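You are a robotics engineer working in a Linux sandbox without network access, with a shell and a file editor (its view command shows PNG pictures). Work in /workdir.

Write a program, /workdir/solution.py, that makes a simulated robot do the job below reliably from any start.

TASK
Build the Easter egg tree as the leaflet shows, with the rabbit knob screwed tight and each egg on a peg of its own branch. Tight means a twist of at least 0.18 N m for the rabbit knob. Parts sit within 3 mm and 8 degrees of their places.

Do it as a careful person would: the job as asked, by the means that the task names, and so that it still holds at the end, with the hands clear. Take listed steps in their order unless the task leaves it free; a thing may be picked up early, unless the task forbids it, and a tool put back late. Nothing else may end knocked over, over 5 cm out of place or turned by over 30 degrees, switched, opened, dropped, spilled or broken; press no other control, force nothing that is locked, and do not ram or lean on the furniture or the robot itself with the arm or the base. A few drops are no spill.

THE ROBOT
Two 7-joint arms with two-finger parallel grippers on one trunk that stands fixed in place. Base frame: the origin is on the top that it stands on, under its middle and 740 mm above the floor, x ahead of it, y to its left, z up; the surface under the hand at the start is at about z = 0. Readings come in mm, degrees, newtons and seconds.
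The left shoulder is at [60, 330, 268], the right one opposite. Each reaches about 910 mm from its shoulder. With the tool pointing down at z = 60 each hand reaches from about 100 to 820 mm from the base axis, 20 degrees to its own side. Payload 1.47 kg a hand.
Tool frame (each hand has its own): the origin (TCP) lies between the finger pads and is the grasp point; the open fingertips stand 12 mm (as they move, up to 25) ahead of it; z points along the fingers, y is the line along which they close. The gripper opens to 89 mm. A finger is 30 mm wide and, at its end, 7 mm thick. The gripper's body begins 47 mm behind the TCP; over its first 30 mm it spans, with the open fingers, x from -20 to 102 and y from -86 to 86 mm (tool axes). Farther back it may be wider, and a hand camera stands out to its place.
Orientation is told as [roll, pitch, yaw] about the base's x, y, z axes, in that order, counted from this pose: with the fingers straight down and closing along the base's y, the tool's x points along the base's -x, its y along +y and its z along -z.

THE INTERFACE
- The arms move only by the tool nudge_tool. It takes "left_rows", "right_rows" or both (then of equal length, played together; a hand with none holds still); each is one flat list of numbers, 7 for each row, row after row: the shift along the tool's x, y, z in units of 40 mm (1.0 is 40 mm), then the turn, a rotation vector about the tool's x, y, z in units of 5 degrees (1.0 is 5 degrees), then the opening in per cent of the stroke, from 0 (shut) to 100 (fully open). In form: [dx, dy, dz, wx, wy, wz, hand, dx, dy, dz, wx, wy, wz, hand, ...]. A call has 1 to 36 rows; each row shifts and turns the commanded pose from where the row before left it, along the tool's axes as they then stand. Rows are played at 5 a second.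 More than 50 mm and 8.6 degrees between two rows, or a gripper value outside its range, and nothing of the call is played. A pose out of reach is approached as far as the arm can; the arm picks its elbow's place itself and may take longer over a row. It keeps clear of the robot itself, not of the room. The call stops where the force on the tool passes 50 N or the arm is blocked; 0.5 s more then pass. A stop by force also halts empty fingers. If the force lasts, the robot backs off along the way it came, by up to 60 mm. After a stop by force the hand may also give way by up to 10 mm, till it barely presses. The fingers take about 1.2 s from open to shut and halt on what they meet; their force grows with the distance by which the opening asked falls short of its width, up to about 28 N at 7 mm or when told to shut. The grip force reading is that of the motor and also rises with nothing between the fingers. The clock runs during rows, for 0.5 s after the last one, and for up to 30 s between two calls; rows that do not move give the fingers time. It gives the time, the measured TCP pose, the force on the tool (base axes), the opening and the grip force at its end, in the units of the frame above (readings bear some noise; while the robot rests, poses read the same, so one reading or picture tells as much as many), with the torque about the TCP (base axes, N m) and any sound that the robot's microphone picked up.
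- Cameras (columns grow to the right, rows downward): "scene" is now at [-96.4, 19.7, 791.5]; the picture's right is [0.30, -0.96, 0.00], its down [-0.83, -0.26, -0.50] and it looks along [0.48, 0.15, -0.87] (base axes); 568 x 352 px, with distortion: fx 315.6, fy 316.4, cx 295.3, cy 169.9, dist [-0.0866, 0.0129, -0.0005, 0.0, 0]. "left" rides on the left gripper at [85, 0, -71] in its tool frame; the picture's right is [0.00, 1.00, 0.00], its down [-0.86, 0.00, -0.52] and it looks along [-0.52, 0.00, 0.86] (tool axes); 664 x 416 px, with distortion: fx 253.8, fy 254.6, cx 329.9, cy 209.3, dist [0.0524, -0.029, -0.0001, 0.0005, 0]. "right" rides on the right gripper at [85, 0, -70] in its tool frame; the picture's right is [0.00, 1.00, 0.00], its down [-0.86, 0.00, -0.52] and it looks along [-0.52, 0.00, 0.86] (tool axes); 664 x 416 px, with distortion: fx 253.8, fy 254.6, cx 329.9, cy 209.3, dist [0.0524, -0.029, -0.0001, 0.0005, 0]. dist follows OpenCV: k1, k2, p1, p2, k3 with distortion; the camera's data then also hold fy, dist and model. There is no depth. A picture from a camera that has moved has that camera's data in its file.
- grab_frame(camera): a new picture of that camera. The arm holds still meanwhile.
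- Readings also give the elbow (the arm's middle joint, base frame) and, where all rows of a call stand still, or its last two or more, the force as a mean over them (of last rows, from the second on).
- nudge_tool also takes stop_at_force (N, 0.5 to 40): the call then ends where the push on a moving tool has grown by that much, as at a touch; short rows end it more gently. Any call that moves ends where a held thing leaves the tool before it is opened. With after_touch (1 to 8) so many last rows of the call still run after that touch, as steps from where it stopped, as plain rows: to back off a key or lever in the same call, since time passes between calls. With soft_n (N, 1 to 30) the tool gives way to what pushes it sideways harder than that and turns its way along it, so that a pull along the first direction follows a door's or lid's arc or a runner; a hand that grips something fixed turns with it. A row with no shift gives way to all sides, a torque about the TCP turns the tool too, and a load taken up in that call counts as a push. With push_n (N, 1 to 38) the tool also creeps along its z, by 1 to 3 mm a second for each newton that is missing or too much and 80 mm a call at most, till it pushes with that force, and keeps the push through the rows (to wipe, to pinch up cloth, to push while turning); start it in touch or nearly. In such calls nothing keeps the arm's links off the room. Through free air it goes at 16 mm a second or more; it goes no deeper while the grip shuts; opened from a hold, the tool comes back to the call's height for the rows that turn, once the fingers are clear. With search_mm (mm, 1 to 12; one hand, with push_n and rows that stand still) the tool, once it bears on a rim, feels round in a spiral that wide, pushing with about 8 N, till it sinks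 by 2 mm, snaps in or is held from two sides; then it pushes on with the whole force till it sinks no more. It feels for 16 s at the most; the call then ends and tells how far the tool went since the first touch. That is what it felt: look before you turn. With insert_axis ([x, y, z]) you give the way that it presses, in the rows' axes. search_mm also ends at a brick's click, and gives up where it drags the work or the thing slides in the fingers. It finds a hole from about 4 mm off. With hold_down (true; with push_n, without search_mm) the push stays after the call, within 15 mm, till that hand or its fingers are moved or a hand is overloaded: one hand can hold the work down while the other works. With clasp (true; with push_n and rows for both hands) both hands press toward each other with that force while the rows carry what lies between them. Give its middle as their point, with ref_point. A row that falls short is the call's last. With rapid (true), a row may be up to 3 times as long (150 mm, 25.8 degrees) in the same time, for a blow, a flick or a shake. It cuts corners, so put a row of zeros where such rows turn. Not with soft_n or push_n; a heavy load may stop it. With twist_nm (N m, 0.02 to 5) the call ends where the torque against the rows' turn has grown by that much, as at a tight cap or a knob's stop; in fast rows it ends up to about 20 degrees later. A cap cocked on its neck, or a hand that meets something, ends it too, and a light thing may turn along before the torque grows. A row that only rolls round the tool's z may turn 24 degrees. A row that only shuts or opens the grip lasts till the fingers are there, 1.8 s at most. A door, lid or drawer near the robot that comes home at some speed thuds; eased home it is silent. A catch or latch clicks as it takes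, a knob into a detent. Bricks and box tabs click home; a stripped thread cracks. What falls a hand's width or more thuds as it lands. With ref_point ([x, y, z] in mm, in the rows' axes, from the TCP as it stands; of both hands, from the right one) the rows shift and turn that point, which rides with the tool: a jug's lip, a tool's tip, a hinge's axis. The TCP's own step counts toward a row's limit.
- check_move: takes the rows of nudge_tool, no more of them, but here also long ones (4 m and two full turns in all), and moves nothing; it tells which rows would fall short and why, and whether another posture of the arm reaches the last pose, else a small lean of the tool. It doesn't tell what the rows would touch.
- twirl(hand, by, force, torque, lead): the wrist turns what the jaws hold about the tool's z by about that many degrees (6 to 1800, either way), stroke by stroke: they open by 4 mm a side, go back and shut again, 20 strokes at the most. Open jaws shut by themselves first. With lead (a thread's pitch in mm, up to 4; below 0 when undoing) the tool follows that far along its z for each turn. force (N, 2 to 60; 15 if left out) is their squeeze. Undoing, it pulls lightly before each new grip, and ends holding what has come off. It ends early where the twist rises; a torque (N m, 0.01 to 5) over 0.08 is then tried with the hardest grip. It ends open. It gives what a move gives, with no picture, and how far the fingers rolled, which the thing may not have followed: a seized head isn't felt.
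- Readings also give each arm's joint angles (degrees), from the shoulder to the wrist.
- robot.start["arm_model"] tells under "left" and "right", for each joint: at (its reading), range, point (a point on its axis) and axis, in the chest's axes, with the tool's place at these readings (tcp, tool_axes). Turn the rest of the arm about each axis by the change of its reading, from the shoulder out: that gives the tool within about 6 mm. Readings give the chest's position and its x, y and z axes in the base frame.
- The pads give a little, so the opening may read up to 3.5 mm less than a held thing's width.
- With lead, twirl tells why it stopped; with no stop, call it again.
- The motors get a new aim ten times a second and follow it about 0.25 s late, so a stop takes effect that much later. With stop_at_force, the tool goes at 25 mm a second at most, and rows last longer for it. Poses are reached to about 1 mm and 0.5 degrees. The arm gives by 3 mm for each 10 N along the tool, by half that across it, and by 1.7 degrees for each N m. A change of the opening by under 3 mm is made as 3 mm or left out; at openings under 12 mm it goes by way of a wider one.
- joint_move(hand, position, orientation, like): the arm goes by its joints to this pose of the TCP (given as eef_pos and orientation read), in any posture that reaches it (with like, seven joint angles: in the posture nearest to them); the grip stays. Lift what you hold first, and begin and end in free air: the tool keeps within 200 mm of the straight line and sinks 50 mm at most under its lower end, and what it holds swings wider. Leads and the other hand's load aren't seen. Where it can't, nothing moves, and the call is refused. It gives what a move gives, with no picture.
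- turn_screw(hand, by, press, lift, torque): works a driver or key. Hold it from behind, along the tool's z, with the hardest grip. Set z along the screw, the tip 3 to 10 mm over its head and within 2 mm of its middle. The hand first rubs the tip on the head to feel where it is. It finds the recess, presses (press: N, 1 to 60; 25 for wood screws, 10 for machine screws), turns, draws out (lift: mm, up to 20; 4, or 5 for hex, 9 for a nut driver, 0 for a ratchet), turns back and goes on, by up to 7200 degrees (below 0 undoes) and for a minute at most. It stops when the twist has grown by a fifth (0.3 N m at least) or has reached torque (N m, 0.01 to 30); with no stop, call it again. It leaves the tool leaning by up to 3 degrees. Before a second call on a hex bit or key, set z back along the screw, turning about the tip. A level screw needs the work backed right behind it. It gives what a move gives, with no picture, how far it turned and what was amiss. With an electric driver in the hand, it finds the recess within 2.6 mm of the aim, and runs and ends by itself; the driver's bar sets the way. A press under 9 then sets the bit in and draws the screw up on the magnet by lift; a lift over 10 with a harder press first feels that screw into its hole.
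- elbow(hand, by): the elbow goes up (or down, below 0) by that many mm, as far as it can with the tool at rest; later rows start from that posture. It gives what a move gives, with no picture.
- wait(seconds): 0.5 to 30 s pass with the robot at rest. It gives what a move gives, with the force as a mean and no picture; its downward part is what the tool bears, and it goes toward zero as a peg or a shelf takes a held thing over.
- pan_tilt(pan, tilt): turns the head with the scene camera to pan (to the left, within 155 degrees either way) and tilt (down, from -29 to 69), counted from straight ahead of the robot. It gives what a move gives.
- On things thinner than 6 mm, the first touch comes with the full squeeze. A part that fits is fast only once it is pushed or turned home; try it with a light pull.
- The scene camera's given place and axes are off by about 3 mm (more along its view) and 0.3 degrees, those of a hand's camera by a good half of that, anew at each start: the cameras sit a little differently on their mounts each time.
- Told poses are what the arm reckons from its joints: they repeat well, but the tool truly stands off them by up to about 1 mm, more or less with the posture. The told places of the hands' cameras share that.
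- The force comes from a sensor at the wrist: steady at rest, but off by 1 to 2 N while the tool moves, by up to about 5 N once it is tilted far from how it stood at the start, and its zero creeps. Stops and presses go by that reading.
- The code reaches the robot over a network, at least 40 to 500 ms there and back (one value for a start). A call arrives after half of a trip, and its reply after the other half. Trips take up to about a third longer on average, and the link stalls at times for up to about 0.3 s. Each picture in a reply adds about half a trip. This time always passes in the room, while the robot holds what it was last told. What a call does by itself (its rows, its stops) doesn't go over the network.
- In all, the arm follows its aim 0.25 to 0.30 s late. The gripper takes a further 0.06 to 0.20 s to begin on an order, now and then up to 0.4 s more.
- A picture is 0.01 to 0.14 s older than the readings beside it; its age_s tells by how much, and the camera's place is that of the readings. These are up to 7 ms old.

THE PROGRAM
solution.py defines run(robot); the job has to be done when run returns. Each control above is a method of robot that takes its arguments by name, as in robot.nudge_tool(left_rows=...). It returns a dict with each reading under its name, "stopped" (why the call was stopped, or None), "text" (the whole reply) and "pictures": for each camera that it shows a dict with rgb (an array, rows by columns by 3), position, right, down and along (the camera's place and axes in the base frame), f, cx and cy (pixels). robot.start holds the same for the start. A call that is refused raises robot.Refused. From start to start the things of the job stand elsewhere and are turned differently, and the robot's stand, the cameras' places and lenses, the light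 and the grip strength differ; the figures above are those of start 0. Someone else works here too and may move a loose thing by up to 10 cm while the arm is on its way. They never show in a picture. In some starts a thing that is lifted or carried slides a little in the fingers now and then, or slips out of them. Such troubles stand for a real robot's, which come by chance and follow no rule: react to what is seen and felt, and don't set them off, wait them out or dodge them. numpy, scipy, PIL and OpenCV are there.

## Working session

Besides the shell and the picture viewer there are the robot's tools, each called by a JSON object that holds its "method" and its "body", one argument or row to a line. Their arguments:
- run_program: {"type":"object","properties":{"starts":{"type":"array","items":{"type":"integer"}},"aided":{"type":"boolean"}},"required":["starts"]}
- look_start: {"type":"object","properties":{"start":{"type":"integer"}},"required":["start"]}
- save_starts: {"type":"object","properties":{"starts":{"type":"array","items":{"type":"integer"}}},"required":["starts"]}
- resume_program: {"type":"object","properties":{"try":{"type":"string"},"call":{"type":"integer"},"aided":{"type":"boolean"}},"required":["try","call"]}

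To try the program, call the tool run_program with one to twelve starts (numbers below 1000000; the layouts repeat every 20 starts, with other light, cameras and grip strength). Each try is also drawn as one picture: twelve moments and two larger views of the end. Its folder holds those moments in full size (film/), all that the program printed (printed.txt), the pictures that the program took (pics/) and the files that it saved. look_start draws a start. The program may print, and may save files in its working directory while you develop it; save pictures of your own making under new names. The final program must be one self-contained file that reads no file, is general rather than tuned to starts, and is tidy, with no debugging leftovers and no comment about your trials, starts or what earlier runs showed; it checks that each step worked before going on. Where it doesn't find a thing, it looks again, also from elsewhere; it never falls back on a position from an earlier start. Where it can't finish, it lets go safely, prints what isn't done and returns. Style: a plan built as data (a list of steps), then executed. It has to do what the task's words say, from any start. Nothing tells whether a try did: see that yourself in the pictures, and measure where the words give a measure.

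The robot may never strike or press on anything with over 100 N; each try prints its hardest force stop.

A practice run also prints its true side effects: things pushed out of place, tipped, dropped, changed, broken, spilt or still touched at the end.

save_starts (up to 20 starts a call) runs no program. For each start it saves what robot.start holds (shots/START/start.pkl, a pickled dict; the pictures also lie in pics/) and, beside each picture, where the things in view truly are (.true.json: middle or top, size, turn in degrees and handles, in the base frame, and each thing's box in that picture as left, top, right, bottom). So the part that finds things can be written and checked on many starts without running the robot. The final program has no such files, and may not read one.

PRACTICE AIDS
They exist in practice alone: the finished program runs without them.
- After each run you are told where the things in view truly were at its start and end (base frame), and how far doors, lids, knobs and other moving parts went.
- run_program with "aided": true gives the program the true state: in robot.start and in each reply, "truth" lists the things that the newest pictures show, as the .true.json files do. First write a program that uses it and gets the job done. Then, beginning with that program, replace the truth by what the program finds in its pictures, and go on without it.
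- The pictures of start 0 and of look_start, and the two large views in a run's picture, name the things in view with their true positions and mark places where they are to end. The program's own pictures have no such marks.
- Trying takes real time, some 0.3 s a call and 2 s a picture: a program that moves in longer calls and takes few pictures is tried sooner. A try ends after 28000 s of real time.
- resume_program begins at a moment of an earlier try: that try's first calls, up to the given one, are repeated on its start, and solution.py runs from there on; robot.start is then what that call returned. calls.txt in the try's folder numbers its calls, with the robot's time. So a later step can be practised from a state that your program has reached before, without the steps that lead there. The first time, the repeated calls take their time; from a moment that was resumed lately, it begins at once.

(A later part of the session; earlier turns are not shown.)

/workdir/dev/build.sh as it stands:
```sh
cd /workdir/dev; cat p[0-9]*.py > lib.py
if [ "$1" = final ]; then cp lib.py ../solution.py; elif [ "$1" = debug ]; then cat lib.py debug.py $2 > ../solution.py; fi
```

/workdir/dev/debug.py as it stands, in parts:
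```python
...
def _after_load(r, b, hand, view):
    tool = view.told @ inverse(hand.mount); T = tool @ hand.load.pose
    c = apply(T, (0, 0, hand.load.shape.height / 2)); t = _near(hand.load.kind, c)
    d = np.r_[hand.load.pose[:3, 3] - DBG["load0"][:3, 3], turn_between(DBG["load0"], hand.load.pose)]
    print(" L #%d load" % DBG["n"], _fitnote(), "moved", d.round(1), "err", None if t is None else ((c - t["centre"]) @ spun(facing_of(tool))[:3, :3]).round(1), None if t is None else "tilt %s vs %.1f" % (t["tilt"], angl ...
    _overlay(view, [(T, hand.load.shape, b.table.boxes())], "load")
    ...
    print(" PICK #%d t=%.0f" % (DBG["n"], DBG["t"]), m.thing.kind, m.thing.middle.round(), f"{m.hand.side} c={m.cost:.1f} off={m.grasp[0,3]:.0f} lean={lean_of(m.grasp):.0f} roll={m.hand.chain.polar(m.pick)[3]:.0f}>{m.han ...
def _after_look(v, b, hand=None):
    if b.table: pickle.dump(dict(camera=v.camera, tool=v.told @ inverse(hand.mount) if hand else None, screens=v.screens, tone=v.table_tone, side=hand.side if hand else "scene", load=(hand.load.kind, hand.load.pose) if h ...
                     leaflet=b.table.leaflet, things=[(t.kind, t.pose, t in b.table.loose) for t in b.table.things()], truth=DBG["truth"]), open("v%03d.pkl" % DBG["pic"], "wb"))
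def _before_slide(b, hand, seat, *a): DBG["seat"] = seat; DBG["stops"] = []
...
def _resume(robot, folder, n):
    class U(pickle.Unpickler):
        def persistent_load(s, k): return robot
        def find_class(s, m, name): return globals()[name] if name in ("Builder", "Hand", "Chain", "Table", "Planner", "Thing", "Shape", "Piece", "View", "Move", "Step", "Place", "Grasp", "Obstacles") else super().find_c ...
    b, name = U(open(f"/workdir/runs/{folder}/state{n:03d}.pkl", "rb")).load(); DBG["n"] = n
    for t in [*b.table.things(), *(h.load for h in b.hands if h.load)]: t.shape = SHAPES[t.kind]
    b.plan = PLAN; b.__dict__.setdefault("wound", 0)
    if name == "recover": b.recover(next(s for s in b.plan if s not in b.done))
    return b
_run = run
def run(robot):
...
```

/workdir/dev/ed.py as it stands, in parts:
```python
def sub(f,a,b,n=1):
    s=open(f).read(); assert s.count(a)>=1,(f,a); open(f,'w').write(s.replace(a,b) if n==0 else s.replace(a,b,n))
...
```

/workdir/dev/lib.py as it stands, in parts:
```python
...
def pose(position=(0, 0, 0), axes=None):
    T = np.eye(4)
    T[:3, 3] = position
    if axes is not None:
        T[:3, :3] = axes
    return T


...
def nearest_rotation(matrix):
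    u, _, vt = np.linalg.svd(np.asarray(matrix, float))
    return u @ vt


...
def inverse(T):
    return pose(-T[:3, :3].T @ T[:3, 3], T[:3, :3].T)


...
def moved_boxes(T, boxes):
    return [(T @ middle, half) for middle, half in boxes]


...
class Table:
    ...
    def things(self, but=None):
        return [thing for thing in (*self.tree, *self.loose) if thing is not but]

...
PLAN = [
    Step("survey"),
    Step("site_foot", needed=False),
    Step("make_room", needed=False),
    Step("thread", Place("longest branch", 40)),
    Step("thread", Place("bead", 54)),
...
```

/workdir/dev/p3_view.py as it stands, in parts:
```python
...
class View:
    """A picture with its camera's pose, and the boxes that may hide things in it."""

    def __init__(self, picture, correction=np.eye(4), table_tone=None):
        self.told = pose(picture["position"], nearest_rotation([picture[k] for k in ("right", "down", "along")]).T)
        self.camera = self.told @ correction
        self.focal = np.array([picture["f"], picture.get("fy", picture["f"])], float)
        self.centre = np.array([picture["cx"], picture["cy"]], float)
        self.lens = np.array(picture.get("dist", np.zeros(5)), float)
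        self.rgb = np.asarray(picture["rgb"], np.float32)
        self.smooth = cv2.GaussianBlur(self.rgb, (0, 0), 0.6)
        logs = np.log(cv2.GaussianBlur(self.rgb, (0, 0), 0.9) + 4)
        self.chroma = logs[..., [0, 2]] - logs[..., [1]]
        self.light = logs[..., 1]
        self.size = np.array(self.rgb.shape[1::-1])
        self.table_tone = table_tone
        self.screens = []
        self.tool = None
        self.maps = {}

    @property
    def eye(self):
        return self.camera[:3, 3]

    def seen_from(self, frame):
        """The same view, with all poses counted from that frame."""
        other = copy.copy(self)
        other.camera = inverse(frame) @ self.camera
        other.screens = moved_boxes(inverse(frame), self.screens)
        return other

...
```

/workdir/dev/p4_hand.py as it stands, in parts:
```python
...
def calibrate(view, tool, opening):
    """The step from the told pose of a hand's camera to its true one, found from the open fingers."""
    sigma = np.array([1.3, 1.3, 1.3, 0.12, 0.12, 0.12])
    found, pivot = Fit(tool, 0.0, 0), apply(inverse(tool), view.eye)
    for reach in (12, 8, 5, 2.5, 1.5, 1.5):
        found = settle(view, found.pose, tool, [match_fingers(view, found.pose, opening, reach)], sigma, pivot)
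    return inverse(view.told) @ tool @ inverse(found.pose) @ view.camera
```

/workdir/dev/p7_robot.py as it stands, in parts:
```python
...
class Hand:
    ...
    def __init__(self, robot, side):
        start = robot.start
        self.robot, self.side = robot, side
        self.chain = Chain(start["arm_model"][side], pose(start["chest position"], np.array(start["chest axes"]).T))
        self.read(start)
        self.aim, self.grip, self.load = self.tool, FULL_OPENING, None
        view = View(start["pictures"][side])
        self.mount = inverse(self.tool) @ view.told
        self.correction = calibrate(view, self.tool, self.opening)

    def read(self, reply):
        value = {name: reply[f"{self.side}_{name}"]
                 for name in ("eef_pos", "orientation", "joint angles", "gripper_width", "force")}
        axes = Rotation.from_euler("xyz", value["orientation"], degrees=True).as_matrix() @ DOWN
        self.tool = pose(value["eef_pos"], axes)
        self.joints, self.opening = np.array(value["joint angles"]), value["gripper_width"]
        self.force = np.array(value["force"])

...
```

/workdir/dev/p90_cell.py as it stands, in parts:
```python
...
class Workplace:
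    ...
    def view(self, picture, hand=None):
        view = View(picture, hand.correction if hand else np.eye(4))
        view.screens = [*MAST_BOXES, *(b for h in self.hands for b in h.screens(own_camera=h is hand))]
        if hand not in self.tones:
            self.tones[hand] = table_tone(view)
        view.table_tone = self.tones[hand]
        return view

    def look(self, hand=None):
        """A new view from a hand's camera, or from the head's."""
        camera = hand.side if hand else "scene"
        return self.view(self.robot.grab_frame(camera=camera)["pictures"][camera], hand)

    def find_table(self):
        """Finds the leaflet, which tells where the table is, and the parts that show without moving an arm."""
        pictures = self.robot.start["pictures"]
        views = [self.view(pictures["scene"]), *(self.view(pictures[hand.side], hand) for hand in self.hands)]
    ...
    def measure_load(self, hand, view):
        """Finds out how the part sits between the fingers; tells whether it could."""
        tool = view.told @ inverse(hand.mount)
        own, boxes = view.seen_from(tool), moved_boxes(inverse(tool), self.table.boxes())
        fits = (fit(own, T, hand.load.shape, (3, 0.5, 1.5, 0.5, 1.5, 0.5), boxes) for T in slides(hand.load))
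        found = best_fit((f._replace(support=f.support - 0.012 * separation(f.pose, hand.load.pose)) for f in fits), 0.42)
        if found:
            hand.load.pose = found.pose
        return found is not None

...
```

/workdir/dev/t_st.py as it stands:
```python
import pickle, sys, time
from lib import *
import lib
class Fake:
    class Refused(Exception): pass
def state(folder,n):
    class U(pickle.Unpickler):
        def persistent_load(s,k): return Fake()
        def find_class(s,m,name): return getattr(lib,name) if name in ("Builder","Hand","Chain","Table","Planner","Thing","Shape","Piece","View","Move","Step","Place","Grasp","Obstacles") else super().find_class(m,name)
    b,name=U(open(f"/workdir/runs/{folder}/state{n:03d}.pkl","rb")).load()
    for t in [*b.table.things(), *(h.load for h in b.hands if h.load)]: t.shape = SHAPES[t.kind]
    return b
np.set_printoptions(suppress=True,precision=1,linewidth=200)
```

View /workdir/pics/z.png

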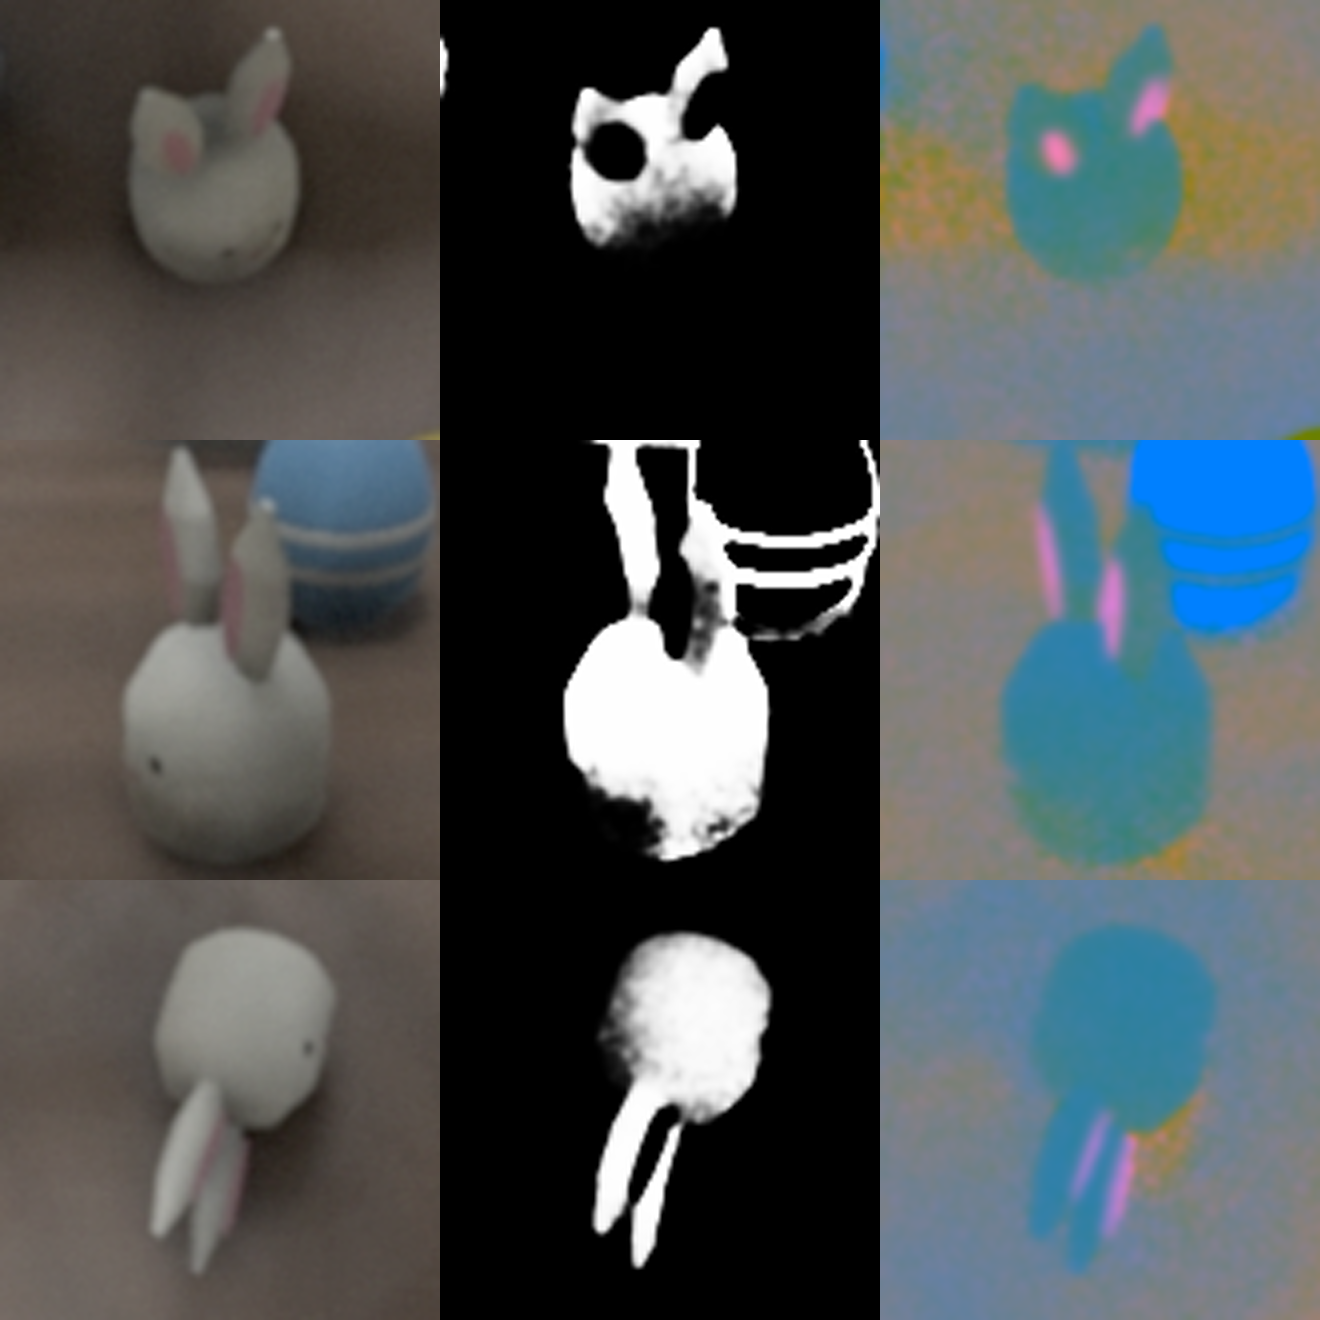

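```bash
cd /workdir/dev && sed -n '/PICK #44 /,/PICK #66 /p' ../runs/021_start24/log.txt | grep -v "lag" | cut -c1-250; echo; sed -n '/PICK #7 /,/PICK #17 /p;/PICK #118 /,/PICK #132 /p' ../runs/021_start31/log.txt | grep -v "lag" | cut -c1-250
```

```text
 PICK #44 t=108 long branch [475. 460.   7.] left c=6.7 off=76 lean=-0 roll=-5>-12 J3=0 aside=60 to [461.  40. 115.]
  #45 t=112 nudge l n=11  p=[400.6, 92.6, 358.7] o=[0.1, -0.2, 26.2] F=[-0.2, 0.0, 0.1] M=[0.01, -0.04, 0.01] w=48.0 q=[66, -14, -27, 108, -6, 84, -113] 
  #46 t=115 joint l n=0  p=[549.4, 475.5, 360.6] o=[0.0, 0.0, -168.1] F=[0.0, -0.1, -0.1] M=[0.03, 0.0, 0.01] w=48.0 q=[-14, 7, -3, 87, 0, 86, -5] 
  #47 t=119 nudge l n=13  p=[549.1, 475.2, 95.8] o=[0.1, 0.1, -168.8] F=[-0.4, 0.0, -0.1] M=[0.0, -0.06, 0.01] w=88.8 q=[-14, 17, -3, 118, 1, 44, -6] 
  #48 picture left
   seen long branch 474.9 460.3; shortest branch 363.8 378.8
  #49 t=121 nudge l n=4  p=[549.4, 475.4, 76.1] o=[0.1, 0.1, -168.8] F=[-0.2, 0.0, 0.0] M=[0.0, -0.02, 0.0] w=43.2 q=[-14, 20, -3, 119, 2, 42, -6] 
  #50 t=124 nudge l n=11 {'stop_at_force': 5} p=[549.2, 475.3, 26.6] o=[0.1, 0.1, -168.8] F=[-0.3, 0.2, -0.1] M=[-0.03, -0.04, 0.0] w=43.2 q=[-16, 26, -1, 119, 1, 35, -6] 
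  #51 t=126 nudge l n=2  p=[549.5, 475.2, 26.9] o=[0.0, -0.3, -168.8] F=[-0.3, -0.1, 0.0] M=[0.03, -0.03, 0.0] w=0.0 q=[-16, 26, -1, 119, 0, 36, -6] 
  #52 t=128 nudge l n=2  p=[549.5, 475.2, 26.9] o=[0.0, -0.3, -168.8] F=[-0.3, -0.1, 0.1] M=[0.03, -0.04, -0.01] w=42.9 q=[-16, 26, -1, 119, 0, 36, -6] 
Setback in step 'thread long branch': the fingers did not close on the long branch
 STATE 52 recover
  #53 t=129 nudge l n=3  p=[549.2, 474.9, 57.5] o=[-0.1, -0.2, -168.8] F=[-0.4, -0.3, 0.0] M=[0.05, -0.06, 0.0] w=42.9 q=[-16, 22, -1, 119, 0, 40, -6] 
  #54 picture left
 C #54 long branch none colour 0.00 contrast 0.00 share 0.00 dz 0.0
   seen 
  #55 t=133 nudge l n=14  p=[548.7, 475.2, 359.5] o=[-0.1, 0.0, -169.3] F=[-0.1, -0.1, -0.5] M=[0.01, -0.01, 0.0] w=43.2 q=[-15, 7, -2, 87, 0, 86, -6] 
  #56 t=135 joint l n=0  p=[274.6, 702.1, 390.0] o=[0.0, -0.1, -119.8] F=[-0.2, -0.6, -0.4] M=[0.09, -0.02, 0.01] w=42.9 q=[-59, -8, -1, 99, 0, 89, 0] 
  #57 t=136 pan_t r n=0 {'pan': 0, 'tilt': 62} p=[274.7, -702.7, 390.1] o=[0.0, 0.1, 119.9] F=[0.3, 0.0, 0.0] M=[0.0, 0.05, -0.01] w=88.8 q=[-59, -8, -1, 99, 0, 89, 0] 
  #58 picture scene
   seen pink egg 216.7 -159.1; pink egg 562.4 -215.6; blue egg 465.4 -361.7; blue egg 437.6 -109.2; yellow egg 262.0 -242.2; yellow egg 261.3 136.0; purple egg 336.3 -294.9; purple egg 338.4 -85.1; short branch 357.6 252.0; shortest branch 363.8 378.
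  #59 t=139 joint l n=0  p=[383.1, 398.1, 359.7] o=[0.0, 0.2, -168.1] F=[0.2, -0.1, -0.3] M=[0.02, 0.03, 0.01] w=43.2 q=[-12, -28, 0, 122, 0, 86, 0] 
  #60 picture left
   seen pink egg 216.7 -159.1; blue egg 437.6 -109.2; yellow egg 257.5 136.6; yellow egg 262.0 -242.2; purple egg 338.4 -85.1; short branch 357.6 252.0; shortest branch 363.8 378.8; rabbit knob 364.4 -162.8 lying
  #61 t=142 joint l n=0  p=[273.9, 702.6, 389.9] o=[0.2, 0.0, -119.9] F=[0.2, -0.4, -0.3] M=[0.05, 0.04, 0.01] w=42.9 q=[-59, -8, -1, 99, 0, 89, 0] 
  #62 t=144 joint r n=0  p=[382.3, -398.4, 360.2] o=[0.2, -0.1, 168.0] F=[0.2, -0.1, 0.2] M=[0.03, 0.03, -0.01] w=88.8 q=[-12, -28, 0, 122, 0, 87, 0] 
  #63 picture right
   seen pink egg 209.8 -155.5; blue egg 437.6 -109.2; blue egg 464.4 -357.0; yellow egg 257.5 136.6; yellow egg 254.6 -239.2; purple egg 338.4 -85.1; purple egg 335.4 -290.4; rabbit knob 354.3 -158.8 lying; bead 513.2 -299.2; bead 410.8 -276.8; pink 
  #64 t=148 joint r n=0  p=[274.6, -703.2, 389.9] o=[-0.1, 0.1, 120.1] F=[0.0, -0.2, -0.1] M=[0.01, 0.01, 0.0] w=88.8 q=[-59, -8, -1, 99, 0, 89, 0] 
  #65 t=151 joint l n=0  p=[336.6, 150.1, 359.9] o=[-0.1, 0.2, 146.9] F=[-0.2, 0.1, -0.1] M=[-0.01, -0.02, 0.01] w=42.9 q=[33, -28, 0, 122, 0, 86, 0] 
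  #66 picture left
   seen pink egg 213.1 -160.7; yellow egg 257.7 134.6; purple egg 339.4 -83.4; long branch 419.1 494.9; short branch 357.6 252.0; shortest branch 363.8 378.8; yellow egg 254.6 -239.2
 STATE 66 thread
 PICK #66 t=151 long branch [419. 495.   7.] left c=9.8 off=76 lean=-0 roll=-10>-12 J3=0 aside=60 to [461.  40. 115.]

 PICK #7 t=17 foot [221. 151.  12.] right c=0.6 off=0 lean=-0 roll=62>89 J3=0 aside=60 to [242. 114. 196.]
  #8 t=21 joint l n=0  p=[275.9, 701.1, 389.7] o=[0.1, 0.1, -120.3] F=[0.1, 0.1, -0.3] M=[-0.02, 0.01, 0.0] w=88.9 q=[-58, -8, -2, 100, 0, 89, 0] 
  #9 t=25 joint r n=0  p=[220.2, 150.7, 359.5] o=[-0.1, 0.0, -47.0] F=[0.0, 0.3, -0.2] M=[-0.04, 0.01, 0.0] w=88.9 q=[66, 6, 6, 88, -1, 86, -61] 
  #10 t=28 nudge r n=9  p=[221.4, 150.7, 270.2] o=[-0.1, 0.1, -47.1] F=[-0.2, 0.3, 0.0] M=[-0.03, -0.05, -0.01] w=88.9 q=[65, 6, 7, 103, -1, 71, -61] 
  #11 picture right
 R #11 foot none
Setback in step 'site foot': the foot is not where it was seen
 STATE 11 recover
  #12 t=30 nudge r n=3  p=[221.4, 150.3, 299.8] o=[-0.1, 0.1, -47.1] F=[0.1, -0.2, 0.2] M=[0.04, 0.02, 0.0] w=88.9 q=[65, 5, 7, 99, -1, 76, -61] 
  #13 picture right
   seen pink egg 187.3 -190.9; pink egg 434.9 -103.9; blue egg 171.7 -116.9; blue egg 485.7 27.1; yellow egg 424.1 167.3; yellow egg 526.7 -190.8; purple egg 321.2 -45.1; purple egg 412.2 -302.2; bead 176.8 -51.6; bead 415.8 69.4; bead 384.8 -33.0; l
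  #14 t=33 nudge r n=7  p=[222.0, 150.4, 360.0] o=[-0.1, 0.1, -47.1] F=[0.2, -0.1, -0.1] M=[0.02, 0.02, -0.01] w=88.9 q=[64, 6, 8, 88, -1, 86, -61] 
  #15 t=38 joint r n=0  p=[275.6, -702.7, 389.9] o=[-0.1, 0.2, 120.1] F=[0.1, 0.1, -0.2] M=[0.0, 0.01, 0.0] w=88.9 q=[-58, -8, -2, 99, 0, 89, 0] 
  #16 t=39 pan_t r n=0 {'pan': 0, 'tilt': 62} p=[275.6, -702.8, 389.9] o=[-0.1, 0.2, 120.1] F=[0.0, 0.2, 0.0] M=[-0.02, 0.0, 0.0] w=88.9 q=[-58, -8, -2, 99, 0, 89, 0] 
  #17 picture scene
   seen pink egg 187.3 -190.9; pink egg 434.9 -103.9; blue egg 171.7 -116.9; blue egg 485.7 27.1; yellow egg 424.1 167.3; yellow egg 526.7 -190.8; purple egg 412.2 -302.2; purple egg 321.2 -45.1; rabbit knob 312.6 -312.2 lying; bead 415.8 69.4; bead 
 STATE 17 site_foot
Done: site foot
 STATE 17 make_room
Done: make room
 STATE 17 thread
 PICK #17 t=39 longest branch [430. 421.   7.] left c=6.6 off=76 lean=-0 roll=-10>-1 J3=-0 aside=60 to [327.  67.  67.]
 PICK #118 t=290 shortest branch [350. 479.   7.] left c=5.9 off=42 lean=-0 roll=-20>-84 J3=-0 aside=60 to [245.  89. 211.]
  #119 t=294 nudge l n=8  p=[275.9, 118.0, 359.4] o=[0.0, 0.2, 134.0] F=[-0.1, 0.4, -0.2] M=[-0.05, -0.01, 0.0] w=47.5 q=[54, -34, -7, 126, -4, 88, 3] 
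  #120 t=296 joint l n=0  p=[391.8, 483.3, 360.1] o=[-0.1, -0.1, -175.2] F=[-0.3, 0.5, -0.3] M=[-0.08, -0.04, 0.0] w=47.5 q=[-24, -22, -1, 116, 0, 85, -20] 
  #121 t=300 nudge l n=13  p=[392.1, 480.9, 96.9] o=[0.0, 0.1, -175.8] F=[0.0, 0.4, -0.2] M=[-0.06, 0.01, 0.0] w=88.9 q=[-22, -7, -2, 149, 0, 38, -20] 
  #122 picture left
   seen shortest branch 349.3 479.3
  #123 t=302 nudge l n=4  p=[391.6, 481.8, 76.5] o=[0.0, 0.1, -175.8] F=[-0.1, 0.5, 0.1] M=[-0.08, -0.01, 0.0] w=42.5 q=[-22, -4, -2, 150, 0, 34, -20] 
  #124 t=305 nudge l n=11 {'stop_at_force': 5} p=[391.5, 481.8, 26.6] o=[0.0, 0.1, -175.3] F=[-0.1, 0.5, 0.2] M=[-0.08, -0.01, 0.01] w=42.5 q=[-22, 5, -2, 151, 1, 24, -20] 
  #125 t=307 nudge l n=2  p=[391.5, 481.8, 26.8] o=[0.0, 0.2, -175.3] F=[0.0, 0.3, 0.4] M=[-0.07, 0.01, 0.02] w=28.1 q=[-22, 5, -2, 151, 1, 24, -20] 
  #126 t=309 nudge l n=5  p=[391.3, 482.3, 96.6] o=[0.0, 0.2, -175.3] F=[0.3, 0.3, -0.2] M=[-0.03, 0.04, 0.01] w=0.0 q=[-22, -7, -3, 149, 0, 38, -20] stopped in row 5 (left hand): the held thing left the tool; the commanded pose is now the measured o
* #126 stopped in row 5 (left hand): the held thing left the tool; the commanded pose is now the measured one
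  #127 t=311 nudge l n=2  p=[391.4, 482.3, 96.4] o=[0.0, 0.2, -175.3] F=[0.2, 0.3, 0.0] M=[-0.05, 0.03, 0.01] w=43.2 q=[-22, -7, -3, 149, 0, 38, -20] 
Setback in step 'thread shortest branch': the shortest branch slipped out of the left hand
 STATE 127 recover
  #128 picture left
 C #128 shortest branch none colour 0.00 contrast 0.00 share 0.00 dz 0.0
   seen shortest branch 348.5 477.6
  #129 t=315 nudge l n=13  p=[390.4, 480.5, 359.8] o=[-0.1, 0.5, -175.8] F=[-0.1, 0.6, -0.2] M=[-0.09, -0.02, 0.0] w=43.2 q=[-21, -22, -3, 118, -1, 84, -19] 
  #130 t=317 joint l n=0  p=[274.4, 702.6, 390.4] o=[0.3, -0.1, -120.0] F=[-0.5, 0.5, 0.1] M=[-0.07, -0.07, -0.01] w=43.2 q=[-59, -8, -1, 99, 0, 89, 0] 
  #131 t=318 pan_t r n=0 {'pan': 0, 'tilt': 62} p=[275.5, -702.9, 389.9] o=[-0.1, 0.2, 120.1] F=[0.4, -0.1, 0.0] M=[0.04, 0.05, 0.0] w=88.9 q=[-58, -8, -2, 99, 0, 89, 0] 
  #132 picture scene
   seen pink egg 187.3 -190.9; pink egg 434.9 -103.9; blue egg 172.6 -117.0; blue egg 485.3 27.1; yellow egg 426.0 167.1; yellow egg 526.7 -190.8; purple egg 412.2 -302.2; purple egg 321.1 -45.8; rabbit knob 256.9 195.6 lying; rabbit knob 312.6 -312.
 STATE 132 thread
 PICK #132 t=318 shortest branch [349. 478.   7.] left c=6.3 off=0 lean=-0 roll=-22>-92 J3=-0 aside=60 to [276. 118. 211.]
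```

```bash
cd /workdir/dev && cat ed.py; python3 why.py 021_start22 124 shift 2>&1 | cut -c1-220 | head -70; python3 - <<'E'
from t_st import *
b=state('021_start22',124);c=b.hands[0].chain;print(c.low,c.high,c.shoulder)
E
```

```text
def sub(f,a,b,n=1):
    s=open(f).read(); assert s.count(a)>=1,(f,a); open(f,'w').write(s.replace(a,b) if n==0 else s.replace(a,b,n))
def between(f,a,b,new):
    s=open(f).read(); i=s.index(a); j=s.index(b,i) if b else len(s); open(f,'w').write(s[:i]+new+s[j:])
leaflet [490.  10.   0.] foot [329.  12.   0.] 90
[('pink egg', 330, -325, 0, np.True_, 97), ('blue egg', 443, -310, 0, np.True_, 441), ('yellow egg', 519, -260, 0, np.True_, 502), ('purple egg', 602, -317, 0, np.True_, 614), ('pink egg', 408, -137, 0, np.True_, 452), (
ghosts []
 A pick [212. 419.   0.] 0 0 {'l': [], 'r': []}
 A pick [212. 419.   0.] 0 20 {'l': [], 'r': []}
 A pick [212. 419.   0.] 0 42 {'l': [], 'r': []}
 A pick [212. 419.   0.] 0 0 {'l': [], 'r': []}
 A pick [212. 419.   0.] 0 20 {'l': [], 'r': []}
 A pick [212. 419.   0.] 0 42 {'l': [], 'r': []}
 A pick [212. 419.   0.] 0 0 {'l': [], 'r': []}
 A pick [212. 419.   0.] 0 20 {'l': [], 'r': []}
 A pick [212. 419.   0.] 0 42 {'l': [], 'r': []}
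BEST None
 A pick [212. 419.   0.] 0 0 {'l': [], 'r': []}
 A pick [212. 419.   0.] 0 25 {'l': [], 'r': []}
 A pick [212. 419.   0.] 0 -25 {'l': [], 'r': []}
 A pick [212. 419.   0.] -25 -9 {'l': [(6.2, -117)], 'r': []}
 A place [230. 215.   0.] -25 -9 {'l': [(4.6, -108), (4.7, -8), (4.7, 12), (4.8, 6)], 'r': [(3.5, 8), (3.5, -8), (3.5, 12), (3.6, 28)]}
   noroute l [ 180.   33.   63. -117.  -25.] [ 180.   33.   94. -117.  -25.] F
 A pick [212. 419.   0.] 25 9 {'l': [(5.9, 63)], 'r': []}
 A place [230. 215.   0.] 25 9 {'l': [(3.5, -2), (3.5, 17), (3.5, -21), (3.5, 37)], 'r': [(3.7, -92), (3.7, -112), (3.7, -72), (3.7, -32)]}
   noroute l [180.  33.  63.  63.  25.] [180.  33.  94.  63.  25.] F
 A pick [212. 419.   0.] -25 16 {'l': [(7.8, -109)], 'r': []}
 A place [230. 215.   0.] -25 16 {'l': [(4.7, 115), (4.7, -8), (4.7, 11), (4.7, 111)], 'r': [(3.5, 7), (3.5, -8), (3.5, 12), (3.6, 27)]}
 A pick [212. 419.   0.] 25 34 {'l': [(5.4, 57)], 'r': []}
 A place [230. 215.   0.] 25 34 {'l': [(3.5, -2), (3.5, 16), (3.5, -20), (3.5, 34)], 'r': [(3.7, -90), (3.7, -110), (3.7, -105), (3.7, -50)]}
 A pick [212. 419.   0.] -25 -34 {'l': [(5.8, -123)], 'r': []}
 A place [230. 215.   0.] -25 -34 {'l': [(4.5, -109), (4.6, -113), (4.7, 105), (4.7, -9)], 'r': [(3.5, 8), (3.5, -8), (3.5, 13), (3.6, 29)]}
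 A pick [212. 419.   0.] 25 -16 {'l': [(7.4, 71)], 'r': []}
 A place [230. 215.   0.] 25 -16 {'l': [(3.5, -2), (3.5, 19), (3.6, -23), (3.6, -7)], 'r': [(3.6, -74), (3.7, -94), (3.7, -114), (3.7, -34)]}
 A pick [212. 419.   0.] 0 0 {'l': [], 'r': []}
 A pick [212. 419.   0.] 0 25 {'l': [], 'r': []}
 A pick [212. 419.   0.] 0 -25 {'l': [], 'r': []}
 A pick [212. 419.   0.] -25 -9 {'l': [(6.2, -117)], 'r': [(5.2, 18)]}
 A place [230. 215.   0.] -25 -9 {'l': [(4.6, -108), (4.7, -8), (4.7, 12), (4.8, 6)], 'r': [(3.5, 8), (3.5, -8), (3.5, -13), (3.5, 12)]}
   nopath r [540.  70. 360.  18.  -0.] [755.  78.  94.  18. -25.] [24, -9]
   nopath r [540.  70. 360.  18.  -0.] [755.  78.  94.  18. -25.] [24, -9]
 A pick [212. 419.   0.] 25 9 {'l': [(5.9, 63)], 'r': [(6.4, -162)]}
 A place [230. 215.   0.] 25 9 {'l': [(3.5, -2), (3.5, 17), (3.5, -21), (3.5, 37)], 'r': [(3.7, -92), (3.7, -12), (3.7, -112), (3.7, -72)]}
 A pick [212. 419.   0.] -25 16 {'l': [(7.8, -109)], 'r': []}
 A place [230. 215.   0.] -25 16 {'l': [(4.7, 115), (4.7, -8), (4.7, 11), (4.7, 111)], 'r': [(3.5, 7), (3.5, -8), (3.5, -12), (3.5, 12)]}
 A pick [212. 419.   0.] 25 34 {'l': [(5.4, 57)], 'r': [(4.4, -161)]}
 A place [230. 215.   0.] 25 34 {'l': [(3.5, -2), (3.5, 16), (3.5, -20), (3.5, 34)], 'r': [(3.7, -90), (3.7, -110), (3.7, -105), (3.7, -50)]}
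 A pick [212. 419.   0.] -25 -34 {'l': [(5.8, -123)], 'r': [(3.4, 19)]}
 A place [230. 215.   0.] -25 -34 {'l': [(4.5, -109), (4.6, -113), (4.7, 105), (4.7, -9)], 'r': [(3.5, 8), (3.5, -8), (3.5, -13), (3.5, 13)]}
 A pick [212. 419.   0.] 25 -16 {'l': [(7.4, 71)], 'r': []}
 A place [230. 215.   0.] 25 -16 {'l': [(3.5, -2), (3.5, 19), (3.6, -23), (3.6, -7)], 'r': [(3.6, -74), (3.7, -94), (3.7, 8), (3.7, -13)]}
 A pick [212. 419.   0.] 0 0 {'l': [], 'r': []}
 A pick [212. 419.   0.] 0 25 {'l': [], 'r': []}
 A pick [212. 419.   0.] 0 -25 {'l': [], 'r': []}
 A pick [212. 419.   0.] -25 -9 {'l': [(6.2, -117)], 'r': []}
 A place [230. 215.   0.] -25 -9 {'l': [(4.6, -108), (4.7, -8), (4.7, 12), (4.8, 6)], 'r': [(3.5, 8), (3.5, -8), (3.5, -13), (3.5, 12)]}
 A pick [212. 419.   0.] 25 9 {'l': [(5.9, 63)], 'r': []}
 A place [230. 215.   0.] 25 9 {'l': [(3.5, -2), (3.5, 17), (3.5, -21), (3.5, 37)], 'r': [(3.7, -92), (3.7, -12), (3.7, -112), (3.7, -72)]}
 A pick [212. 419.   0.] -25 16 {'l': [(7.8, -109)], 'r': []}
 A place [230. 215.   0.] -25 16 {'l': [(4.7, 115), (4.7, -8), (4.7, 11), (4.7, 111)], 'r': [(3.5, 7), (3.5, -8), (3.5, -12), (3.5, 12)]}
 A pick [212. 419.   0.] 25 34 {'l': [(5.4, 57)], 'r': []}
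 A place [230. 215.   0.] 25 34 {'l': [(3.5, -2), (3.5, 16), (3.5, -20), (3.5, 34)], 'r': [(3.7, -90), (3.7, -110), (3.7, -105), (3.7, -50)]}
 A pick [212. 419.   0.] -25 -34 {'l': [(5.8, -123)], 'r': []}
 A place [230. 215.   0.] -25 -34 {'l': [(4.5, -109), (4.6, -113), (4.7, 105), (4.7, -9)], 'r': [(3.5, 8), (3.5, -8), (3.5, -13), (3.5, 13)]}
 A pick [212. 419.   0.] 25 -16 {'l': [(7.4, 71)], 'r': []}
 A place [230. 215.   0.] 25 -16 {'l': [(3.5, -2), (3.5, 19), (3.6, -23), (3.6, -7)], 'r': [(3.6, -74), (3.7, -94), (3.7, -13), (3.7, -114)]}
 A pick [255. 290.  -0.] 0 0 {'l': [], 'r': [(5.3, 7)]}
 A place [329.  12. 184.] 0 0 {'l': [(1.8, 50), (2.0, -130)], 'r': [(1.8, -52), (2.0, 128)]}
 A pick [255. 290.  -0.] 0 20 {'l': [], 'r': [(5.1, 7)]}
 A place [329.  12. 184.] 0 20 {'l': [(1.7, 48), (1.9, -128)], 'r': [(1.7, -50), (1.9, 126)]}
 A pick [255. 290.  -0.] 0 42 {'l': [], 'r': [(5.8, 7)]}
 A place [329.  12. 184.] 0 42 {'l': [(1.0, 45), (1.2, -126)], 'r': [(1.0, -48), (1.2, 123)]}
 A pick [255. 290.  -0.] 0 0 {'l': [], 'r': [(2.9, 7)]}
 A place [329.  12. 184.] 0 0 {'l': [(1.8, 50), (2.0, -130)], 'r': [(1.8, -52), (2.0, 128)]}
[-175. -116. -175.   -3. -175.  -95. -175.] [175. 118. 175. 181. 175. 178. 175.] [ 59.9 330.1 267.9]
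```

```bash
cd /workdir/dev && mkdir -p old3 && cp p*.py debug.py old3/ && python3 - <<'E'
from ed import *
sub('p3_view.py','''    """A picture with its camera's pose, and the boxes that may hide things in it."""

    def __init__(self, picture, correction=np.eye(4), table_tone=None):
        self.told = pose(picture["position"], nearest_rotation([picture[k] for k in ("right", "down", "along")]).T)
        self.camera = self.told @ correction
''','''    """A picture with its camera's pose, and the boxes that may hide things in it."""

    def __init__(self, picture):
        self.camera = pose(picture["position"], nearest_rotation([picture[k] for k in ("right", "down", "along")]).T)
''')
sub('p3_view.py','''        self.table_tone = table_tone
        self.screens = []
        self.tool = None
        self.maps = {}
''','''        self.table_tone, self.screens, self.maps = None, [], {}
''')
sub('p4_hand.py','''"""The step from the told pose of a hand's camera to its true one, found from the open fingers."""''','''"""The true pose of a hand's camera in the tool's frame, found from the open fingers."""''')
sub('p4_hand.py','return inverse(view.told) @ tool @ inverse(found.pose) @ view.camera','return inverse(found.pose) @ view.camera')
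sub('p7_robot.py','''        view = View(start["pictures"][side])
        self.mount = inverse(self.tool) @ view.told
        self.correction = calibrate(view, self.tool, self.opening)
''','''        self.mount = calibrate(View(start["pictures"][side]), self.tool, self.opening)
''')
sub('p90_cell.py','''        view = View(picture, hand.correction if hand else np.eye(4))
''','''        view = View(picture)
        if hand:
            view.camera = hand.tool @ hand.mount
''')
sub('p90_cell.py','''        camera = hand.side if hand else "scene"
        return self.view(self.robot.grab_frame(camera=camera)["pictures"][camera], hand)
''','''        camera = hand.side if hand else "scene"
        reply = self.robot.grab_frame(camera=camera)
        if hand:
            hand.read(reply)
        return self.view(reply["pictures"][camera], hand)
''')
sub('p90_cell.py','''        tool = view.told @ inverse(hand.mount)
        own, boxes = view.seen_from(tool), moved_boxes(inverse(tool), self.table.boxes())
''','''        own, boxes = view.seen_from(hand.tool), moved_boxes(inverse(hand.tool), self.table.boxes())
''')
sub('debug.py','tool = view.told @ inverse(hand.mount); T','tool = hand.tool; T')
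sub('debug.py','tool=v.told @ inverse(hand.mount) if hand else None','tool=hand.tool if hand else None')
sub('debug.py','things=[(t.kind, t.pose, t in b.table.loose) for t in b.table.things()],','things=[(t.kind, t.pose, t in b.table.loose) for t in b.table.things()], table=_dumps(b.table),')
sub('debug.py','def _after_look(','''def _dumps(tb): return dict(foot=tb.foot and (tb.foot.pose.copy(), tb.foot.distance), built=[(tuple(p), t.pose.copy()) for p, t in tb.built.items()], loose=[(t.kind, t.pose.copy(), t.distance) for t in tb.loose], ghosts=[(t.kind, t.pose.copy(), t.distance) for t in tb.ghosts])
def _after_look(''')
sub('debug.py','''    b.plan = PLAN; b.__dict__.setdefault("wound", 0)
''','''    b.plan = PLAN; b.__dict__.setdefault("wound", 0)
    for h in b.hands:
        if "correction" in h.__dict__: h.mount = h.mount @ h.__dict__.pop("correction")
''')
E
grep -n "told\|correction\|\.tool\b" t_*.py vt.py tools.py | head -30; cat t_det2.py; cat pl.sh; ls /workdir/runs | tr '\n' ' '; ls /workdir/shots | wc -l
```

```text
t_bias.py:15:        a=np.array(out[h.side]);print(run[-7:],h.side,len(a),a.mean(0),a.std(0),'mount',h.mount[:3,3],'corr',h.correction[:3,3],turn_between(np.eye(4),h.correction))
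t_cal.py:11:        M=inverse(T)@v.told@C
t_cal2.py:17:        res.append([np.median(r[a:b]) for a,b in zip(n,n[1:])]);M=inverse(T)@v.told@C;rows.append(M[:3,3]);sup.append(f.support)
t_cal2.py:36:    v=View(pic(f'../runs/006_start0/pics/{n}_left.png'));T=v.told@inverse(inverse(V[0][1])@V[0][0].told)
t_cal2.py:37:    C,f=calibrate(v,T@pose([0,0,fingertip(w)-12]),w);print(w,(inverse(T)@v.told@C)[:3,3],f.support)
t_det.py:13:        if s!='scene': v.camera=v.told@calibrate(v,toolpose(st,s),88.8)
t_egg.py:10:        r=[fit(T,SHAPES[k],[v.seen_from(v.tool)],s,reach=re) for s,re in (((2,.5,1,.5,1.5,.5),2.5),((5,1,5,1,3,1),10))]
t_egg.py:11:        t=min(tr,key=lambda t:np.linalg.norm(t['centre']-apply(v.tool@T,(0,0,25))))
t_egg.py:12:        print(n,'held',k,*[f'{(inverse(T)@x.pose)[:3,3]} s={x.support:.2f} n={x.count} err={(apply(v.tool@x.pose,(0,0,25))-t["centre"])@v.tool[:3,:3]}' for x in r])
t_egg.py:16:            if 'egg' in t['name'] and 'foot' not in t['name'] and c[2]<26 and np.linalg.norm((c-v.tool[:3,3])[:2])<30:
t_egg.py:19:                    s=measure(Thing(k,pose((*(c[:2]+off),0))),v,boxes);o.append(((s.thing.middle-c)@spun(facing_of(v.tool))[:3,:3])[:2])
t_egg2.py:5:    t=min((t for t in d['truth'] if k in t['name']),key=lambda t:np.linalg.norm(np.array(t['centre'])-v.tool[:3,3]));c=np.array(t['centre'])
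t_egg3.py:7:        k,T=d['load'];t=min(tr,key=lambda t:np.linalg.norm(t['centre']-apply(v.tool@T,(0,0,25))))
t_egg3.py:8:        T=v.tool@T;T[:3,3]+=t['centre']-apply(T,(0,0,25));print(t)
t_egg3.py:10:        t=min([t for t in tr if 'egg' in t['name'] and 'foot' not in t['name']],key=lambda t:np.linalg.norm((t['centre']-v.tool[:3,3])[:2]));T=pose((*t['centre'][:2],0));print(t)
t_egg4.py:8:        k,T=d['load'];t=min(tr,key=lambda t:np.linalg.norm(t['centre']-apply(v.tool@T,(0,0,25))))
t_egg4.py:9:        T=v.tool@T;T[:3,3]+=t['centre']-apply(T,(0,0,25))
t_egg4.py:11:        t=min([t for t in tr if 'egg' in t['name'] and 'foot' not in t['name']],key=lambda t:np.linalg.norm((t['centre']-v.tool[:3,3])[:2]));T=pose((*t['centre'][:2],0))
t_fing2.py:20:        told=R.T@(c.pos-p);Rt=c.R@R
t_fing2.py:30:        print(i,s[0],told,Rot.from_matrix(Rt.T@c.R).as_rotvec(degrees=True),np.array(out),st[s+'_gripper_width']);rows.append(np.r_[told,Rot.from_matrix(Rt.T@c.R).as_rotvec(degrees=True),out])
t_fit.py:11:MOUNT={s:inverse(toolpose(st,s))@View(st['pictures'][s]).told for s in C}
t_fit.py:13:    v=View(pic(f'../runs/{run}/pics/{n:03d}_{s}.png'),C[s],TT[s]);v.tool=v.told@inverse(MOUNT[s]);v.screens=moved_boxes(v.tool,finger_boxes(88.8,2)+BODY_BOXES);return v
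t_k3.py:7:    f=fit(v.seen_from(v.tool),T,SHAPES[k],(3,.5,1.5,.5,1.5,.5),boxes)
t_k3.py:8:    a=draw(v,[(v.tool@f.pose,SHAPES[k].pieces,[])],4,150);ims.append(a[::-1,::-1]);print(run,n,f.support)
t_load.py:8:    v=View(pic(best[1][:-5]+'.png'),table_tone=d['tone']); v.camera=d['camera']; v.tool=d['tool']; v.screens=d['screens']
t_load.py:14:        f=fit(T,SHAPES[k],[v.seen_from(v.tool)],sig,reach=2.5); print((v.tool@f.pose)[:3,3],(v.tool@f.pose)[:3,2],f.support,f.spread,(v.tool@T)[:3,3])
t_load2.py:7:    print(run,n,[t['centre'] for t in d['truth'] if t['centre'][2]>100],'prior',(v.tool@T)[:3,3])
t_load2.py:10:        f=fit(T,shape(c,ct),[v.seen_from(v.tool)],sig,reach=2.5); print('  ',c,ct,sig[4],(v.tool@f.pose)[:3,3],np.degrees((v.tool@f.pose)[:2,2]),round(f.support,2))
t_load2.py:11:    f=fit(T,shape(1,1),[v.seen_from(v.tool)],sig,reach=2.5)
t_load2.py:12:    ims.append(draw(v,[(v.tool@f.pose,shape(1,1).pieces,[])],5,120))
from t_det import *
NAME={'egg tree foot':'foot','wooden bead':'bead'}
def kind_of(n): return NAME.get(n,n.replace(' peg','').replace('wooden ',''))
def truth_of(i):
    out=[]
    for s in ('scene','left','right'):
        for t in json.load(open(f'../shots/{i}/pics/000_{s}.true.json'))['things']:
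            if not any(t['name']==o['name'] and t['centre']==o['centre'] for o in out): out.append(t)
    return out
def compare(things,truth):
    msg=[];errs=[];left=list(things)
    for t in truth:
        k=kind_of(t['name']);c=[x for x in left if x.kind==k and np.linalg.norm(x.middle[:2]-t['centre'][:2])<25]
        if not c: msg.append(f"MISS {k} {t['centre']}");continue
        x=c[0];left.remove(x);e=np.linalg.norm(x.middle[:2]-t['centre'][:2]);errs.append(e)
        if x.upright==(k=='rabbit knob'): msg.append(f'ATT {k} d={x.distance:.0f}')
        if x.shape.spins is not ALL_ROUND and abs((heading(x.pose[:3,0])-t['yaw']+90)%180-90)>3: msg.append(f'YAW {k}')
    return msg+[f'EXTRA {x.kind} {x.middle.round()} up={x.upright} d={x.distance:.0f}' for x in left],np.round(sorted(errs)[-3:],1)
if __name__=='__main__':
  for i in map(int,sys.argv[1:] or range(20)):
    st=pickle.load(open(f'../shots/{i}/start.pkl','rb'));V=views_of(st)
    tb=Table(find_leaflet(V.values()));t=time.time()
    for v in V.values(): tb.observe(v)
    print(i,len(tb.things()),round(time.time()-t,1),*compare(tb.things(),truth_of(i)))
cd /workdir/dev; sh build.sh; export OMP_NUM_THREADS=1 OPENBLAS_NUM_THREADS=1
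timeout 560 python3 t_plan.py 0 1 2 3 4 5 6 7 8 9 > plan_a.txt 2>&1 &
timeout 560 python3 t_plan.py 10 11 12 13 14 15 16 17 18 19 > plan_b.txt 2>&1; wait
cat plan_a.txt plan_b.txt | sed 's/rabbit //; s/ aside=60//; s/J3=-\?0 //; s/\.\]/]/g; s/\. / /g'
003_start13 004_start0 005_start0 006_start0 007_start0 008_start0 009_start0 010_start0 011_start0 012_start0 013_start0 014_start0 015_start1 015_start2 015_start3 016_start3 017_start8 018_start3 019_start3 020_start0 020_start8 021_start21 021_start22 021_start23 021_start24 021_start28 021_start31 20
```

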